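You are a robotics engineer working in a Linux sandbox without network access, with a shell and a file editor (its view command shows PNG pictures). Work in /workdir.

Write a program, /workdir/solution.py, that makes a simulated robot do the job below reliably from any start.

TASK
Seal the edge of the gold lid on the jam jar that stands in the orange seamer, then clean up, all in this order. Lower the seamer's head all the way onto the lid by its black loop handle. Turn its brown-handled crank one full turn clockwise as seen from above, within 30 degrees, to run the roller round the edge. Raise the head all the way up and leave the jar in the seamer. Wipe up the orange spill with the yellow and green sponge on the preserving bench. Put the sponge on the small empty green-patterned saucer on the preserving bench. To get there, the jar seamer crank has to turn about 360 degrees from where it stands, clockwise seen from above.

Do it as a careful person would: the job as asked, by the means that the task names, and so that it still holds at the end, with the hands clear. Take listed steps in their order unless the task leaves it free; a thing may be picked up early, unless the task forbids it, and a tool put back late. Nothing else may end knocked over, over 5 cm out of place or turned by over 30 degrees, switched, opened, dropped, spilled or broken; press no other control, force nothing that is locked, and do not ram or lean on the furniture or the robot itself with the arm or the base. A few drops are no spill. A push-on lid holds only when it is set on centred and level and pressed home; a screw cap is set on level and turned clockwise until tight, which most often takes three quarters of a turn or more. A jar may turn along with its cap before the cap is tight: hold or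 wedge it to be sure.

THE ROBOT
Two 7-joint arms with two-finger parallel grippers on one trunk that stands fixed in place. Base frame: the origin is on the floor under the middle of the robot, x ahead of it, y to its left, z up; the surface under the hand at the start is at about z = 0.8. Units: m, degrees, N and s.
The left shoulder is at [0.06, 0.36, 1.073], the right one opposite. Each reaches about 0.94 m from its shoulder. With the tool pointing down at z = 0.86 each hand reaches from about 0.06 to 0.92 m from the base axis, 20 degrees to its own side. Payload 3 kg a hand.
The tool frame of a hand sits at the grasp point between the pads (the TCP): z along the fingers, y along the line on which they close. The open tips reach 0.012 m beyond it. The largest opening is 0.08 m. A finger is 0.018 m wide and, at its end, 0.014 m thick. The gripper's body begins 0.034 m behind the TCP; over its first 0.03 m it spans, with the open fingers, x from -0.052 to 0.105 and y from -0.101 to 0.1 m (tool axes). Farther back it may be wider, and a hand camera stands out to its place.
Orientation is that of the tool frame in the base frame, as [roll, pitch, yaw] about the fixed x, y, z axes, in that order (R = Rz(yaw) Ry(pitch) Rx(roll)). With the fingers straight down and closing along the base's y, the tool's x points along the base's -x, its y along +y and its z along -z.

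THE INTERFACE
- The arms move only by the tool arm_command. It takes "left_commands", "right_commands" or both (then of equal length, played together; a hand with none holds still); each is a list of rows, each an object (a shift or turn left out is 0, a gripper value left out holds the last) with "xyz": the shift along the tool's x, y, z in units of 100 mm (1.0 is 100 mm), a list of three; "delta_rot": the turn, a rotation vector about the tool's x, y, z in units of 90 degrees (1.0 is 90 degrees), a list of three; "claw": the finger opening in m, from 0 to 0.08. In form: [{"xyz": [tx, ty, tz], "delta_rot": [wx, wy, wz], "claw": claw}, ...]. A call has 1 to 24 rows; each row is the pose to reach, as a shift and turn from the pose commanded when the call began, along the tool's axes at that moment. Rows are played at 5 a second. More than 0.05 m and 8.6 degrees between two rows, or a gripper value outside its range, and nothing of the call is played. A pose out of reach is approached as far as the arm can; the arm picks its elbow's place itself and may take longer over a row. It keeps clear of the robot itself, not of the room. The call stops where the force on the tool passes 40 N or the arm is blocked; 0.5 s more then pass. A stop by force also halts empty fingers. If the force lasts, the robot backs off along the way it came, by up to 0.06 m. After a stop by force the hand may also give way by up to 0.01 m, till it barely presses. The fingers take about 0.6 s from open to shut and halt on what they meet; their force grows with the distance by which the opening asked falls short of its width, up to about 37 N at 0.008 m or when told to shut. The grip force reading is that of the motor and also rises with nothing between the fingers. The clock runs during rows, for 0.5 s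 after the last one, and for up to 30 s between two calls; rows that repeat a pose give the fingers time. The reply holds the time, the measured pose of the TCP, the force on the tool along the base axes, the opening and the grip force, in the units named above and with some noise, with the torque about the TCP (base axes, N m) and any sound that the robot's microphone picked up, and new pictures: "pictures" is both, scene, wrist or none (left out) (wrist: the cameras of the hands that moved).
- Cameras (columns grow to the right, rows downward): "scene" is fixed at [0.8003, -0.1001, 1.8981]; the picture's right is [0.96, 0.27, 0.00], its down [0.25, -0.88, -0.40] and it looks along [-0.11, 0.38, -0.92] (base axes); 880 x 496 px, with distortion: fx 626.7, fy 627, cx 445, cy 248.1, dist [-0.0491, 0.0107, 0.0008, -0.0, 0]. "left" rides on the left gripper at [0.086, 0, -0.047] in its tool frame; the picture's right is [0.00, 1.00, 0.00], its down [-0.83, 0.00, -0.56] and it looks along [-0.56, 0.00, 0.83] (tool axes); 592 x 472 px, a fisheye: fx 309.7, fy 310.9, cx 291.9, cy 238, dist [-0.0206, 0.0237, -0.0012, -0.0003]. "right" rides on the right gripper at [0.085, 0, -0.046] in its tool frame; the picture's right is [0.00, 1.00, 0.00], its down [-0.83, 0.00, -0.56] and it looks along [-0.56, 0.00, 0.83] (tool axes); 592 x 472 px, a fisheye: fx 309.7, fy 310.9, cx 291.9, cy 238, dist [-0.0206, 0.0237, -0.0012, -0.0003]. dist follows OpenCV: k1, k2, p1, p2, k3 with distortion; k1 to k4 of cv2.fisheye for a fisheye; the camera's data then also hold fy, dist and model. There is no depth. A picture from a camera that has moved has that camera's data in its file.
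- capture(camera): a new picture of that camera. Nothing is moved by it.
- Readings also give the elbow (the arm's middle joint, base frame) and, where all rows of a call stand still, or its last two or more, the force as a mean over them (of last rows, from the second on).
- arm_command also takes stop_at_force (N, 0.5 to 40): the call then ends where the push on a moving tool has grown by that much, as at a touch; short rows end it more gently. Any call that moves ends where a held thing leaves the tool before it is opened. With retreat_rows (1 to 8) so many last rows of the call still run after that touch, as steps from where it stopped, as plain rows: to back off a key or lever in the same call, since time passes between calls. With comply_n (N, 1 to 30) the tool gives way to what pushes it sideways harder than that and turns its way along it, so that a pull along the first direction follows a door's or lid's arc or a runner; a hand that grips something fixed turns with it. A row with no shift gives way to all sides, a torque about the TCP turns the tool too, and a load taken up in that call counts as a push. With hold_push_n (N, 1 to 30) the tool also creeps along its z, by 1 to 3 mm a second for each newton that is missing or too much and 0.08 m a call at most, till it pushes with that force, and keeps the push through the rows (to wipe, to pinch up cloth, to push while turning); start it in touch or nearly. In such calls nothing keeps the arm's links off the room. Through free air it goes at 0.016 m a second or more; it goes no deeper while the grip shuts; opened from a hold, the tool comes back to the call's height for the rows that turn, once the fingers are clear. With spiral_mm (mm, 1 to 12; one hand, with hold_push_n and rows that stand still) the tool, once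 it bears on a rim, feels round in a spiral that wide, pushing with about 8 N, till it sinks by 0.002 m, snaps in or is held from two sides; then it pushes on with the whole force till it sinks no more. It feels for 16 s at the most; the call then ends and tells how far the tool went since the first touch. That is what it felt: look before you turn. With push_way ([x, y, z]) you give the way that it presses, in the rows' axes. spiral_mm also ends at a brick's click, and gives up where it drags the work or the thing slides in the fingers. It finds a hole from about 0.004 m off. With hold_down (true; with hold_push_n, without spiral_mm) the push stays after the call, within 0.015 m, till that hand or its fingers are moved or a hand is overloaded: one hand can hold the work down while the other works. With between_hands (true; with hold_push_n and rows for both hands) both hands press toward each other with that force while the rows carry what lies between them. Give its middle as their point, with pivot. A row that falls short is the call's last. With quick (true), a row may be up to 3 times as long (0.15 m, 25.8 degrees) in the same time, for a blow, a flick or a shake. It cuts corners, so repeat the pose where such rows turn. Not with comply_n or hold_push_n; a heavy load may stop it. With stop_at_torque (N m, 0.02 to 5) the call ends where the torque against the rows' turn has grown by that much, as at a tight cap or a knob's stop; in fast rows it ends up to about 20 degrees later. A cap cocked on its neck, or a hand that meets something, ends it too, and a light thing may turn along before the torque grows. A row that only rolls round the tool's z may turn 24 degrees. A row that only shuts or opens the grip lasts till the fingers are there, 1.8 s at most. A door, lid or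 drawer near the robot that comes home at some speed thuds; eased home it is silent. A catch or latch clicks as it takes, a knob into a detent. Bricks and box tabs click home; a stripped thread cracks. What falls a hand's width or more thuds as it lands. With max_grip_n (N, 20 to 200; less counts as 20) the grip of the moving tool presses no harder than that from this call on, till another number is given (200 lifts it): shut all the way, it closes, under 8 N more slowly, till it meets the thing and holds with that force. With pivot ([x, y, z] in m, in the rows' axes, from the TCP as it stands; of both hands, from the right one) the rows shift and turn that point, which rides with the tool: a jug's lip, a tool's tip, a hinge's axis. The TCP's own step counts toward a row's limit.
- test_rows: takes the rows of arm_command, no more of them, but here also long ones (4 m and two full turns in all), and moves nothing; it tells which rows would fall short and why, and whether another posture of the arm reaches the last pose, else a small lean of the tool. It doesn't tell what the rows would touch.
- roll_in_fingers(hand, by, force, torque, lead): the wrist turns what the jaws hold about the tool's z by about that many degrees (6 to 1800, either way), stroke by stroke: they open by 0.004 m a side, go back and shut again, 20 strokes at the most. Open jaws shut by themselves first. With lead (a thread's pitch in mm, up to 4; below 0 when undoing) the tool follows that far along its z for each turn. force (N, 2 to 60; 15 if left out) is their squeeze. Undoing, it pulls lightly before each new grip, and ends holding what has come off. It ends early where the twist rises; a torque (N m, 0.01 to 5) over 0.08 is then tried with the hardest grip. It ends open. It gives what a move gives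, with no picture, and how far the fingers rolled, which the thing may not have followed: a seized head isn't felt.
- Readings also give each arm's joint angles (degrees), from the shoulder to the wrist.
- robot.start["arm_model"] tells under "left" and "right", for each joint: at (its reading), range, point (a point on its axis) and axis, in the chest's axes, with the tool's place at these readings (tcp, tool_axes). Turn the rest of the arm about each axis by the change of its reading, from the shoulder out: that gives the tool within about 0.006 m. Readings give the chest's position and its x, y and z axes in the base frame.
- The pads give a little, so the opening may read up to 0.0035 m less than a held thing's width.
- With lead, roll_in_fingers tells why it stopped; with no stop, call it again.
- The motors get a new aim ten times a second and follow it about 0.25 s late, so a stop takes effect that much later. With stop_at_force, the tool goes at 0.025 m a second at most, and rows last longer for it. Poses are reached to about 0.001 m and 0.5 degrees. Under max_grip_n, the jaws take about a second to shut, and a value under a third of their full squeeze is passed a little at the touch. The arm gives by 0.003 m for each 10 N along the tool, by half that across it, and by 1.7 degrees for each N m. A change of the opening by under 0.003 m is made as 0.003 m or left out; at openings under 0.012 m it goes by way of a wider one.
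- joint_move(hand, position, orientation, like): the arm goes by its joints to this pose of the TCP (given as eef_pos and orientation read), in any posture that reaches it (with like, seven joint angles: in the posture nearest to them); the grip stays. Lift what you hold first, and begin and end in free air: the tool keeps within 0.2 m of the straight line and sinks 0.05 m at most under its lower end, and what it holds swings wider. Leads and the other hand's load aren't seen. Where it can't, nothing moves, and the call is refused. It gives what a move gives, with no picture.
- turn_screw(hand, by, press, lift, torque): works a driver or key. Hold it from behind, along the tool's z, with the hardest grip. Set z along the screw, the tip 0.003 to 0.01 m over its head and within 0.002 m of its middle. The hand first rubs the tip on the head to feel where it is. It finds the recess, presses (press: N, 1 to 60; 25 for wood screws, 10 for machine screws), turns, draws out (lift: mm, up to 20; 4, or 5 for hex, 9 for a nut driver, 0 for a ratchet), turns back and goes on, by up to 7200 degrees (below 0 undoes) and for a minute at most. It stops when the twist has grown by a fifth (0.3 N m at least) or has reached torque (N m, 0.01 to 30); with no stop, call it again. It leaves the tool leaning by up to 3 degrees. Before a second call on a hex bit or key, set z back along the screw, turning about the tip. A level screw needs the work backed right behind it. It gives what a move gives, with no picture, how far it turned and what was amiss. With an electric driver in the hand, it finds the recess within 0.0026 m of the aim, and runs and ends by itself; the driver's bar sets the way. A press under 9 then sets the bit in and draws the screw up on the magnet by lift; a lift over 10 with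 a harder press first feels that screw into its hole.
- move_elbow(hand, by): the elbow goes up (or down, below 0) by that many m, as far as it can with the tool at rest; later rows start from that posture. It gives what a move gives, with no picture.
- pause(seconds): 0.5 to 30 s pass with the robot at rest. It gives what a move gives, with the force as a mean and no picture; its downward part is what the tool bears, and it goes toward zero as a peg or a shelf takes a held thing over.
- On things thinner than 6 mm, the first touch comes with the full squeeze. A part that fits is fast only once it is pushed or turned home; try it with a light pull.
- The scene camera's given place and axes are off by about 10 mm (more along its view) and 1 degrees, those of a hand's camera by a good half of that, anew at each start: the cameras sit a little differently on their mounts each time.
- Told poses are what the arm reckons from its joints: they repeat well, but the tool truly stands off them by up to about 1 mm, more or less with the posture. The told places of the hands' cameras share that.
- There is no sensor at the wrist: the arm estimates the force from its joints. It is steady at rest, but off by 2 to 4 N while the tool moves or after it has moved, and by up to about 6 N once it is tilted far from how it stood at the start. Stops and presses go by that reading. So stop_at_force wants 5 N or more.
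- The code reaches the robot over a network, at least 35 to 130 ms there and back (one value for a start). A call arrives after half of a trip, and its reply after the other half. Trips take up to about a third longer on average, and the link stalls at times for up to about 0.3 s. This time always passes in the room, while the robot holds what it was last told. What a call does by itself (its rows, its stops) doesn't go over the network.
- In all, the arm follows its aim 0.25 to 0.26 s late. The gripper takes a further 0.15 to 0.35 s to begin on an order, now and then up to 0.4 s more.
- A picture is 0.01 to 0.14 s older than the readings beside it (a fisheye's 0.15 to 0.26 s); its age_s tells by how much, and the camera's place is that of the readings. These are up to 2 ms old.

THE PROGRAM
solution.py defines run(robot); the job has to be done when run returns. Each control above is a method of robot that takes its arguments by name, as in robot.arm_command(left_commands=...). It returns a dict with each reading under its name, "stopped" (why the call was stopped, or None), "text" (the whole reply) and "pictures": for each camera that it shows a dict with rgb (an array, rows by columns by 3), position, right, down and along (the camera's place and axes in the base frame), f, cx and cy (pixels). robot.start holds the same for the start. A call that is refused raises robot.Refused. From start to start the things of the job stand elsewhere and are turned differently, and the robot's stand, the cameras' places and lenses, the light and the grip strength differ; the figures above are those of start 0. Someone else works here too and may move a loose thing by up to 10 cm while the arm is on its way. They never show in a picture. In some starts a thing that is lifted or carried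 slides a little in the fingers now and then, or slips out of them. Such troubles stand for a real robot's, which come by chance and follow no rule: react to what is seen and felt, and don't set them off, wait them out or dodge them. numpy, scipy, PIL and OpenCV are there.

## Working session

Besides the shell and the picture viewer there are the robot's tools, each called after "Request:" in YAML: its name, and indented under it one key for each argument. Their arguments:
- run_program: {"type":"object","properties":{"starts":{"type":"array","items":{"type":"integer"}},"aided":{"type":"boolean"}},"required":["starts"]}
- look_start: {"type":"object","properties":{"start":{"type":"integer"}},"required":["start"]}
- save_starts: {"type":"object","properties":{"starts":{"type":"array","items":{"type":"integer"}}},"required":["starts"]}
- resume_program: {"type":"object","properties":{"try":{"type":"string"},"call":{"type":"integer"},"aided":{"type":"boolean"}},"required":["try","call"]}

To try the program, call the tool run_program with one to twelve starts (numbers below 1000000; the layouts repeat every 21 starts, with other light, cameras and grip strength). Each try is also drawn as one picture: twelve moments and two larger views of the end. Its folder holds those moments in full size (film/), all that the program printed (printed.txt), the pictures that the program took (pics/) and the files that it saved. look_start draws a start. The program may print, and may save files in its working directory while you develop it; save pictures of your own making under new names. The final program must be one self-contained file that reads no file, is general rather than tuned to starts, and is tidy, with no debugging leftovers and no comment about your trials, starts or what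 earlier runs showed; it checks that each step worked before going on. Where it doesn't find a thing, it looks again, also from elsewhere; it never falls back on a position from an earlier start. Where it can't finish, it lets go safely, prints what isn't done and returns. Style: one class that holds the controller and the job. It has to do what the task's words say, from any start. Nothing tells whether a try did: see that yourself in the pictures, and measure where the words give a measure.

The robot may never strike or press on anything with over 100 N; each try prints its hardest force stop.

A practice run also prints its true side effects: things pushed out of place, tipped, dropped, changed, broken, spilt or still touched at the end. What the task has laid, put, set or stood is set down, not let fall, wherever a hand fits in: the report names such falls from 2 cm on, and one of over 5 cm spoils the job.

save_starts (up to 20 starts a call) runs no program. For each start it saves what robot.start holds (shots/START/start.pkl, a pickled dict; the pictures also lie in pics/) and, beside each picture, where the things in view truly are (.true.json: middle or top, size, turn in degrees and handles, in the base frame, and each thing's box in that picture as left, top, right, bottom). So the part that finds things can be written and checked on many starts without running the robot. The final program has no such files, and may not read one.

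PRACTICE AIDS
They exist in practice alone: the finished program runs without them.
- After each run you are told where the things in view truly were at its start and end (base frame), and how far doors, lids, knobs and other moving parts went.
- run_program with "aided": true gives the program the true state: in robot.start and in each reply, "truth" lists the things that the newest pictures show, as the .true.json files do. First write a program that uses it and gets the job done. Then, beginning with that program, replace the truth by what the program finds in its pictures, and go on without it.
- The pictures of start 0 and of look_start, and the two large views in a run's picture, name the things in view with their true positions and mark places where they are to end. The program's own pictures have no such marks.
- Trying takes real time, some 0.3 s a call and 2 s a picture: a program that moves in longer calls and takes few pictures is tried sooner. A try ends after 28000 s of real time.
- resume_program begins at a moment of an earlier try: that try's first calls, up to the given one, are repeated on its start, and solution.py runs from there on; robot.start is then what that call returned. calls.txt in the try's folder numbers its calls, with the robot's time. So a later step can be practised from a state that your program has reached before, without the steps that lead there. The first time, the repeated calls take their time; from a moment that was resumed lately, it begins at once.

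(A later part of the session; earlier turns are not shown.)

```bash
cd /workdir && cat src/a_geometry.py src/b_camera.py src/c_seamer.py
```

```text
"""Seal the jar in the seamer, wipe up the spill and put the sponge on its saucer."""
from itertools import combinations, product
from types import SimpleNamespace

import cv2
import numpy as np
from scipy import ndimage
from scipy.optimize import least_squares, minimize
from scipy.spatial.transform import Rotation

UP = np.array([0.0, 0.0, 1.0])
BENCH = 0.8

# The seamer in its own frame: origin on the bench under the crank's axis, x toward the column.
PLATE = (-0.098, 0.178, -0.084, 0.084)
PLATE_TOP = 0.012
HEAD_LOW, HEAD_HIGH = 0.173, 0.277  # height of the loop at the two ends of the head's travel
LOOP = [(0.02, 0.035), (0.02, 0.074), (0.10, 0.074), (0.10, 0.035)]
LOOP_RADIUS = 0.0075
CRANK_RADIUS = 0.085
KNOB_RADIUS = 0.012
KNOB_SPAN = (0.062, 0.122)  # above the loop

SPONGE = np.array([0.09, 0.06, 0.032])
SCOURER = 0.01  # thickness of the green layer
SAUCER_RADIUS = 0.0745
SAUCER_RIM = 0.018
GLASS = 0.006  # how far a jar reaches beyond the jam in it
MAP_CELL = 0.003

SHOULDER = np.array([0.06, 0.36])
FINGER_DEPTH = 0.01  # the grasp point goes this far under the sponge's top
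CARRY = 0.035  # the sponge travels this far over the bench
HOVER = BENCH + 0.16  # the finger tips clear the jars at this height
MARGIN = 0.012


# ---------------------------------------------------------------- geometry

def unit(v):
    return v / np.linalg.norm(v, axis=-1, keepdims=True)


def turn(rotvec):
    return Rotation.from_rotvec(rotvec).as_matrix()


def about_z(degrees):
    return turn(UP * np.radians(degrees))


def heading(degrees):
    return np.array([np.cos(np.radians(degrees)), np.sin(np.radians(degrees))])


def bearing(v):
    return np.degrees(np.arctan2(v[1], v[0]))


def wrap(degrees, period=360):
    return (degrees + period / 2) % period - period / 2


def aim(yaw, pitch=90, roll=0):
    """Tool axes with the fingers heading to yaw, dipped by pitch; unrolled, the camera is on top."""
    z = np.r_[heading(yaw) * np.cos(np.radians(pitch)), -np.sin(np.radians(pitch))]
    x = np.r_[heading(yaw) * np.sin(np.radians(pitch)), np.cos(np.radians(pitch))]
    return np.c_[x, np.cross(z, x), z] @ about_z(roll)


def at_height(xy, z):
    xy = np.asarray(xy, float)
    return np.concatenate([xy, np.broadcast_to(z, xy.shape[:-1])[..., None]], axis=-1)


def placed(pose, points):
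    """Base-frame place of points given in the frame of a thing that stands on the bench at x, y, yaw."""
    return np.asarray(points, float) @ about_z(pose[2]).T + [pose[0], pose[1], BENCH]


def box_corners(low, high):
    return np.array(list(product(*zip(low, high))))


def grid(centre, half, cell):
    """Points of a square patch; the first index runs along x, the second along y."""
    steps = np.arange(-round(half / cell), round(half / cell) + 1) * cell
    return np.stack(np.meshgrid(steps, steps, indexing="ij"), axis=-1) + centre


def climb(score, start, scale):
    """The maximum of score near start, and the score there."""
    start, scale = np.asarray(start, float), np.asarray(scale, float)
    simplex = np.vstack([np.zeros(len(start)), np.eye(len(start))])
    best = minimize(lambda u: -score(start + u * scale), simplex[0], method="Nelder-Mead",
                    options={"initial_simplex": simplex, "xatol": 0.02, "fatol": 1e-4})
    return start + best.x * scale, -best.fun


# ---------------------------------------------------------------- wrist pictures

def ramp(value, zero, one):
    return np.clip((value - zero) / (one - zero), 0, 1)


def make_view(picture, tool_position, tool_axes, opening, mount, wood=None):
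    """A wrist picture with its camera, its colours relative to the bench and the part not hidden by the hand."""
    view = SimpleNamespace(
        told_position=np.array(picture["position"], float),
        told_axes=Rotation.from_matrix(np.c_[picture["right"], picture["down"], picture["along"]]).as_matrix(),
        focal=np.array([picture["f"], picture.get("fy", picture["f"])]),
        centre=np.array([picture["cx"], picture["cy"]]),
        lens=np.r_[np.asarray(picture["dist"], float)[::-1], 1.0])
    set_mount(view, mount)

    rgb = np.log(cv2.GaussianBlur(np.asarray(picture["rgb"], np.float32), (0, 0), 0.7) + 6)
    tone = np.dstack([rgb[..., 0] - rgb[..., 1], rgb[..., 1] - rgb[..., 2], rgb[..., 1]])
    rows, columns = np.indices(tone.shape[:2])
    off_axis = np.hypot(columns - view.centre[0], rows - view.centre[1]) / view.focal[0]
    clear = ((off_axis < 1.05) & (rows < view.centre[1] + 0.5 * view.focal[1])).astype(np.uint8)
    for side in (-1, 1):
        finger = np.vstack([box_corners([-0.014, -0.004, 0.016], [0.014, 0.02, 0.016]),
                            box_corners([-0.016, -0.004, -0.034], [0.016, 0.04, -0.034])]) + [0, opening / 2, 0]
        pixels = project(view, finger * [1, side, 1] @ tool_axes.T + tool_position)
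        cv2.fillConvexPoly(clear, cv2.convexHull(pixels.astype(np.int32)), 0)
    view.clear = clear.astype(np.float32)

    colours = tone[clear > 0][::7]
    view.wood = np.array([0.28, 0.35, 4.7]) if wood is None else wood
    for width in (0.16, 0.1, 0.07, 0.07) if wood is None else (0.06,):
        near = np.linalg.norm(colours[:, :2] - view.wood[:2], axis=1) < width
        if near.mean() > 0.05:
            view.wood = np.median(colours[near], axis=0)
    view.red, view.yellow, view.light = np.moveaxis(tone - view.wood, 2, 0).astype(np.float32)
    return view


def set_mount(view, mount):
    """Correct the told camera by a shift and a turn in its own axes."""
    view.position = view.told_position + view.told_axes @ mount[:3]
    view.axes = view.told_axes @ turn(mount[3:6])


def project(view, points):
    local = (points - view.position) @ view.axes
    radius = np.linalg.norm(local[..., :2], axis=-1) + 1e-12
    angle = np.minimum(np.arctan2(radius, local[..., 2]), 1.5)
    bent = angle * np.polyval(view.lens, angle ** 2)
    return local[..., :2] * (bent / radius)[..., None] * view.focal + view.centre


def on_plane(view, pixels, z):
    flat = (pixels - view.centre) / view.focal
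    bent = np.linalg.norm(flat, axis=-1) + 1e-12
    angle = bent
    for _ in range(6):
        angle = bent / np.polyval(view.lens, angle ** 2)
    rays = np.concatenate([flat * (np.sin(angle) / bent)[..., None], np.cos(angle)[..., None]], -1) @ view.axes.T
    return view.position[:2] + rays[..., :2] * ((z - view.position[2]) / rays[..., 2])[..., None]


def sample(view, image, points):
    """The image's values where the points show, 0 outside the picture."""
    pixels = project(view, points)
    return ndimage.map_coordinates(image, [pixels[..., 1], pixels[..., 0]], order=1)


def is_wood(view):
    return ((np.hypot(view.red, view.yellow) < 0.15) & (np.abs(view.light) < 0.6)).astype(np.float32)


def is_orange(view):
    return ramp(view.red + view.yellow, 0.1, 0.8) * ramp(view.yellow, 0.0, 0.25) * ramp(view.red, -0.05, 0.1)


def is_black(view):
    return ramp(view.light, -0.5, -1.2) * ramp(view.red + view.yellow, 0.3, 0.0)


def fit_block(views, images, pose, extent, bottom, top):
    """The pose near the given one where a block's outline lies on the images' edges, and the contrast along it."""
    x0, x1, y0, y1 = extent
    corners = np.array([[x0, y0], [x1, y0], [x1, y1], [x0, y1], [x0, y0]])
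    edge = np.vstack([np.linspace(a, b, 26)[3:-3] for a, b in zip(corners, corners[1:])])
    normal = np.repeat([[0, -1, 0], [1, 0, 0], [0, 1, 0], [-1, 0, 0]], 20, axis=0)

    def contrast(trial, band):
        outward, base = normal @ about_z(trial[2]).T, placed(trial, at_height(edge, bottom))
        total = 0.0
        for view, image in zip(views, images):
            hidden = np.sum(outward * (view.position - base), axis=1) < 0
            points = base + np.outer(hidden * (top - bottom), UP)
            values = sample(view, image, points + band * np.array([-1, -0.5, 0.5, 1])[:, None, None] * outward)
            total += np.maximum(values[:2] - values[:1:-1], 0).mean()
        return total / len(views)

    for band in (0.012, 0.005, 0.002):
        pose, score = climb(lambda trial: contrast(trial, band), pose, [band, band, np.degrees(band / x1)])
    return pose, score


def match_grain(first, second, points, reach):
    """Pixel pairs where two views show the same bit of the bench's grain, and how firmly each pair holds."""
    size, cell = 14, points[1, 0, 0] - points[0, 0, 0]
    span = size + reach
    plane = at_height(points, BENCH)
    grain, usable = [], True
    for view in (first, second):
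        light = sample(view, view.light, plane)
        grain.append(cv2.GaussianBlur(light, (0, 0), 0.8) - cv2.GaussianBlur(light, (0, 0), 5))
        usable = usable & (ndimage.uniform_filter(sample(view, is_wood(view) * view.clear, plane), 2 * size + 1) > 0.97)
    pairs = []
    for i, j in product(range(span, len(points) - span, size), repeat=2):
        if not usable[i, j]:
            continue
        patch = grain[0][i - size:i + size + 1, j - size:j + size + 1]
        fit = cv2.matchTemplate(grain[1][i - span:i + span + 1, j - span:j + span + 1], patch, cv2.TM_CCOEFF_NORMED)
        a, b = np.unravel_index(fit.argmax(), fit.shape)
        if fit[a, b] < 0.7 or min(a, b) == 0 or max(a, b) == 2 * reach:
            continue
        slope = np.gradient(fit[a - 1:a + 2, b - 1:b + 2], edge_order=2)
        curve = -np.array([[part[1, 1] for part in np.gradient(s, edge_order=2)] for s in slope])
        values, vectors = np.linalg.eigh(curve)
        if values[0] <= 0:
            continue
        peak = np.array([a, b]) - reach + np.clip(np.linalg.solve(curve, [s[1, 1] for s in slope]), -1, 1)
        pairs.append((project(first, plane[i, j]), project(second, at_height(points[i, j] + peak * cell, BENCH)),
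                      (vectors * np.sqrt(values / values[1])).T))
    return [np.array(column) for column in zip(*pairs)]


def calibrate(views, centre):
    """The camera's mounting error that brings the grain of all views together, and how many patches agree."""
    points = grid(centre, 0.42, 0.0015)
    spread = np.repeat([0.005, 0.01], 3)
    mount = np.zeros(6)

    def misfit(x):
        for view in views:
            set_mount(view, x)
        gaps = [np.einsum("nij,nj->ni", firm, on_plane(a, in_a, BENCH) - on_plane(b, in_b, BENCH)).ravel()
                for a, b, in_a, in_b, firm in matches]
        return np.concatenate([gap / 0.0005 for gap in gaps] + [x / spread])

    for reach in (20, 5):
        matches = [(a, b, *match_grain(a, b, points, reach)) for a, b in combinations(views, 2)]
        matches = [match for match in matches if len(match) > 2]
        for softness in (8, 2):
            mount = least_squares(misfit, mount, x_scale=spread, loss="cauchy", f_scale=softness).x
        agreeing = (np.abs(misfit(mount)[:-6].reshape(-1, 2)).max(axis=1) < 2).sum()
    return mount, agreeing


# ---------------------------------------------------------------- finding the seamer

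def spot_seamer(view):
    """Rough pose of the orange plate with its black jar ring, or None."""
    cell = 0.004
    points = grid(np.array([0.75, 0.2]), 0.6, cell)
    plane = at_height(points, BENCH + PLATE_TOP)
    orange, black = (sample(view, image * view.clear, plane) for image in (is_orange(view), is_black(view)))
    best = (0.0, None)
    for yaw in range(-45, 46, 5):
        x, y = np.moveaxis(grid(0, 0.16, cell) @ about_z(yaw)[:2, :2], 2, 0)
        outside = np.maximum(PLATE[0] - x, np.abs(y) - PLATE[3])
        radius = np.hypot(x, y)
        front = x < 0.06
        parts = (front & (outside < 0) & (radius > 0.065), front & (outside > 0) & (outside < 0.025),
                 (x < 0.01) & (radius > 0.046) & (radius < 0.058))
        plate, around, ring = (cv2.filter2D(image, -1, (part / part.sum()).astype(np.float32))
                               for image, part in zip((orange, orange, black), parts))
        score = (plate - around) * ramp(ring, 0.0, 0.4)
        if score.max() > best[0]:
            best = (score.max(), np.r_[points.reshape(-1, 2)[score.argmax()], yaw])
    return best[1] if best[0] > 0.4 else None


def fit_plate(views, seamer):
    """The seamer's pose that lays the plate's outline on the orange edges, and the contrast along it."""
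    return fit_block(views, [is_orange(view) * view.clear for view in views], seamer, PLATE, 0.0, PLATE_TOP)


def rod_contrast(view, image, points, direction, radius):
    """How much more of the image's colour lies just within the outline of a rod than just beside it."""
    across = unit(np.cross(direction, points - view.position))
    offsets = radius * np.array([-0.7, 0, 0.7, -1.3, 1.3])
    values = sample(view, image, points + offsets[:, None, None] * across)
    return np.mean(values[:3].mean(axis=0) - values[3:].mean(axis=0))


def fit_head(views, seamer):
    """Height of the black loop over the bench, and how clearly it shows."""
    corners = np.array(LOOP)
    flat = np.vstack([np.linspace(a, b, 10)[1:-1] for a, b in zip(corners, corners[1:])])
    direction = at_height(np.repeat(np.diff(corners, axis=0), 8, axis=0), 0.0) @ about_z(seamer[2]).T
    images = [is_black(view) * view.clear for view in views]
    heights = np.arange(HEAD_LOW - 0.02, HEAD_HIGH + 0.02, 0.001)
    scores = [np.mean([rod_contrast(view, image, placed(seamer, at_height(flat, height)), direction, LOOP_RADIUS)
                       for view, image in zip(views, images)]) for height in heights]
    scores = ndimage.gaussian_filter1d(scores, 1.5)
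    return heights[scores.argmax()], scores.max()


def is_brown(view):
    return ramp(view.red, 0.0, 0.25) * ramp(view.red - view.yellow, -0.15, 0.05) * ramp(view.light, -0.2, -0.5)


def knob_place(angle):
    """Where the knob stands in the seamer's frame; the angle runs clockwise from the side facing the robot."""
    return CRANK_RADIUS * heading(180 - angle)


def fit_knob(views, seamer, head):
    """The crank's angle, and how clearly its knob shows."""
    heights = head + np.linspace(*KNOB_SPAN, 14)[1:-1]
    images = [is_brown(view) * view.clear for view in views]
    angles = np.arange(-180.0, 180.0)
    scores = [np.mean([rod_contrast(view, image, placed(seamer, at_height(np.tile(knob_place(angle), (12, 1)), heights)),
                                    UP, KNOB_RADIUS) for view, image in zip(views, images)]) for angle in angles]
    scores = ndimage.gaussian_filter1d(scores, 1.0, mode="wrap")
    return angles[scores.argmax()], scores.max()
```

```bash
cd /workdir && cat src/d_bench.py && cat build.sh debug.py
```

```text
# ---------------------------------------------------------------- finding the things on the bench

def is_green(view):
    return ramp(view.red, -0.35, -0.75) * ramp(view.yellow, -0.25, -0.05)


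def is_sponge(view):
    return np.maximum(is_green(view), ramp(view.yellow - view.red, 0.2, 0.6) * ramp(view.red, 0.1, 0.0))


def is_white(view):
    return ramp(view.red + view.yellow, -0.15, -0.45) * ramp(view.light, 0.0, 0.3) * ramp(view.yellow, 0.1, -0.1)


def blend(views, images, points):
    """Mean of the images at the points over the views that see them, and the number of those views."""
    seen = np.array([sample(view, view.clear, points) > 0.99 for view in views])
    values = np.array([sample(view, image, points) for view, image in zip(views, images)])
    return (values * seen).sum(axis=0) / np.maximum(seen.sum(axis=0), 1), seen.sum(axis=0)


def patches(mask, points, least_area):
    """The points of each connected patch of the mask, largest first."""
    cell = points[1, 0, 0] - points[0, 0, 0]
    labels, count = ndimage.label(mask)
    found = [points[labels == k] for k in range(1, count + 1)]
    return sorted((patch for patch in found if len(patch) * cell ** 2 >= least_area), key=len, reverse=True)


def overlap(view, image, pose, size):
    """How well the outline of a box at this pose covers the image's patch there, from 0 to 1."""
    corners = box_corners(size * [-0.5, -0.5, 0], size * [0.5, 0.5, 1])
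    points = placed(pose, np.vstack([np.linspace(a, b, 5) for a, b in combinations(corners, 2)]))
    outlines = np.zeros((2,) + image.shape, np.uint8)
    for outline, scale in zip(outlines, (1.0, 1.6)):
        grown = points.mean(axis=0) + scale * (points - points.mean(axis=0))
        cv2.fillConvexPoly(outline, cv2.convexHull(np.round(project(view, grown)).astype(np.int32)), 1)
    inside, around = outlines > 0
    return ((image > 0.4) & inside).sum() / max(((image > 0.4) & around | inside).sum(), 1)


def find_sponge(view, near, reach):
    """The sponge's pose, its size as it lies (flat or on edge) and how well that fits, or None."""
    points = grid(near, reach, 0.002)
    green, whole = is_green(view) * view.clear, is_sponge(view) * view.clear
    seen = sample(view, green, at_height(points, BENCH + 0.028)) > 0.5
    found = []
    for patch in patches(ndimage.binary_opening(seen), points, 3e-4)[:4]:
        centre, sides, angle = cv2.minAreaRect(patch.astype(np.float32))
        if max(sides) > 1.6 * SPONGE[0]:
            continue
        start = np.r_[centre, angle + 90 * (sides[1] > sides[0])]
        for image, size, bottom in ((green, SPONGE, SPONGE[2] - SCOURER), (whole, SPONGE, 0.0),
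                                    (whole, SPONGE[[0, 2, 1]], 0.0)):
            extent = np.array([-1, 1, -1, 1]) * np.repeat(size[:2], 2) / 2
            pose = fit_block([view], [image], start, extent, bottom, size[2])[0]
            found.append(SimpleNamespace(pose=pose, size=size, fit=overlap(view, whole, pose, size)))
            if found[-1].fit > 0.85:
                break
    return max((sponge for sponge in found if sponge.fit > 0.5), key=lambda sponge: sponge.fit, default=None)


def find_saucer(view, near, reach):
    """Middle of the small white saucer with the green pattern, or None; part of it may be hidden."""
    white = is_white(view) * view.clear
    radial = heading(np.arange(0, 360, 5.0)).T

    def contrast(centres, band):
        radii = SAUCER_RADIUS + np.array([-band, band])[:, None, None]
        values = sample(view, white, at_height(centres[..., None, None, :] + radii * radial, BENCH + SAUCER_RIM))
        return np.maximum(values[..., 0, :] - values[..., 1, :], 0).mean(axis=-1)

    points = grid(near, reach, 0.005)
    scores = contrast(points, 0.005)
    peaks = (scores == ndimage.maximum_filter(scores, 15)) & (scores > 0.25)
    for start in points[peaks][np.argsort(-scores[peaks])]:
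        centre, score = climb(lambda trial: contrast(trial, 0.002) + contrast(trial, 0.004), start, [0.003, 0.003])
        band = at_height(centre + np.linspace(0.75, 0.9, 8)[:, None, None] * SAUCER_RADIUS * radial, BENCH + 0.015)
        red, light, sponge = (sample(view, image, band) for image in (view.red, view.light, is_sponge(view)))
        china = (sample(view, white, band) > 0.5) & (sponge < 0.1)
        if score > 0.5 and china.sum() > 50 and np.polyfit(light[china], red[china], 1)[0] > 0.05:
            return centre
    return None


def stain(view, points):
    """Where a view shows a thin orange film at the bench's height, and where it shows that or bare bench."""
    plane = at_height(points, BENCH)
    red, yellow, light, clear = (cv2.GaussianBlur(sample(view, image, plane), (0, 0), 0.7)
                                 for image in (view.red, view.yellow, view.light, view.clear))
    tint = red + yellow + 0.45 * light
    bare = (np.hypot(red, yellow) < 0.13) & (np.abs(light) < 0.6) & (clear > 0.99)
    weight = bare.astype(np.float32)
    tint -= cv2.GaussianBlur(tint * weight, (0, 0), 12) / (cv2.GaussianBlur(weight, (0, 0), 12) + 1e-3)
    film = (tint > 0.13) & (tint < 0.6) & (red > 0.03) & (yellow < 0.4) & (light > -0.35) & (clear > 0.99)
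    return film, film | bare


def find_spill(views, near, reach):
    """Patches of orange film that lie flat on the bench: the views that see the bench there agree on them."""
    points = grid(near, reach, 0.002)
    film, open_bench = np.sum([stain(view, points) for view in views], axis=0)
    agreed = (film >= min(2, len(views))) & (film > 0.7 * open_bench)
    return patches(ndimage.binary_opening(agreed, np.ones((3, 3))), points, 6e-5)


def map_bench(views, seamer, saucer):
    """Maps of the distance to what is in the way: of a sliding sponge, of a low hand and of a hand up in the air."""
    points = grid(placed(seamer, [-0.2, 0.05, 0])[:2], 0.48, MAP_CELL)
    x, y = np.moveaxis((points - seamer[:2]) @ about_z(seamer[2])[:2, :2], 2, 0)
    plate = (x > PLATE[0]) & (np.abs(y) < PLATE[3])
    machine = (np.hypot(x, y) < 0.052) | ((x > 0.01) & (y > -0.06) & (y < 0.082)) | (x > PLATE[1])

    coloured = [ramp(view.red + view.yellow, 0.4, 0.6) * ramp(view.red, 0.1, 0.2) for view in views]
    standing = np.zeros(x.shape, bool)
    for height in np.arange(0.04, 0.17, 0.01):
        colour, count = blend(views, coloured, at_height(points, BENCH + height))
        standing |= (colour > 0.9) & (count >= len(views) - 1)
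    standing = ndimage.binary_opening(standing & ~ndimage.binary_dilation(plate, iterations=15), np.ones((3, 3)))
    standing = ndimage.binary_dilation(standing, iterations=round(GLASS / MAP_CELL))

    level = [np.maximum(np.hypot(view.red - 0.05, view.yellow - 0.08) < 0.22, is_sponge(view)) for view in views]
    bare = ndimage.binary_closing(blend(views, level, at_height(points, BENCH))[0] > 0.45, np.ones((5, 5)))
    dish = np.linalg.norm(points - saucer, axis=-1) < SAUCER_RADIUS
    slide, low, high = (ndimage.distance_transform_edt(~blocked) * MAP_CELL - MAP_CELL / 2
                        for blocked in (~bare | plate | dish | standing, machine | standing, machine))
    return SimpleNamespace(origin=points[0, 0], slide=slide, low=low, high=high)

cd /workdir; cat src/[a-e]_*.py > clean.py
if [ "$1" = final ]; then cp clean.py solution.py; else cat clean.py debug.py $1 > solution.py; fi
python -m py_compile solution.py


# ---- development only
import pickle, sys
class Spy:
    def __init__(s, robot):
        s.r=robot; s.start=robot.start; s.Refused=robot.Refused; s.n=0; s.k=0; s.last=robot.start
        if robot.start.get('pictures',{}).get('left') is not None: s.dump(robot.start['pictures']['left'],robot.start.get('truth'))
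    def dump(s,pic,truth):
        job=getattr(s,'job',None)
        pickle.dump({'pic':pic,'truth':truth,'mount':None if job is None else job.mount,'wood':None if job is None else job.wood,'seamer':None if job is None else job.seamer,'read':{k:v for k,v in s.last.items() if k not in('pictures','truth')}},open('w%02d.pkl'%s.k,'wb')); s.k+=1
    def __getattr__(s,name):
        def call(**kw):
            r=getattr(s.r,name)(**kw); s.n+=1
            f=sys._getframe(1); st=[]
            while f and f.f_code.co_name!='run': st.append(f.f_code.co_name); f=f.f_back
            where='<'.join(x for x in st if x not in('play','clean_up'))
            if name=='capture': print(s.n,'PIC w%02d'%s.k,where); s.dump(r['pictures']['left'],r.get('truth')); return r
            s.last=r
            if name=='pause': return r
            extra=[x[:110] for x in r['text'].split('\n') if not x.startswith(('left_','right_','chest','t:','left joints allow','right joints allow'))]
            print(s.n,where,'t',r['t'],'p',r['left_eef_pos'],'F',r['left_ft_force'],'w',r['left_width'],'q',np.round(r['left_joint angles']).astype(int).tolist(),[t['now'] for t in r.get('truth',[]) if 'seamer' in t['name']] or '',extra or '')
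            return r
        return call
def traced(f,name):
    def g(*a,**k):
        r=f(*a,**k)
        if name=='find_spill': print('   =',name,[(round(len(p)*.04,1),p.mean(0).round(3).tolist()) for p in r[:4]])
        else: print('   =',name,' '.join(repr(r).replace('array','').replace('np.float64','').replace('np.float32','').split())[:230])
        return r
    return g
np.set_printoptions(precision=4,suppress=True)
for _n in ('spot_seamer','calibrate','fit_plate','fit_head','fit_knob','find_sponge','find_saucer','find_spill'): globals()[_n]=traced(globals()[_n],_n)
for _n in ('best_nudge','plan_wipe','wind'): setattr(SeamerJob,_n,traced(getattr(SeamerJob,_n),_n))
def run(robot):
    s=Spy(robot); s.job=SeamerJob(s); s.job.run()
```

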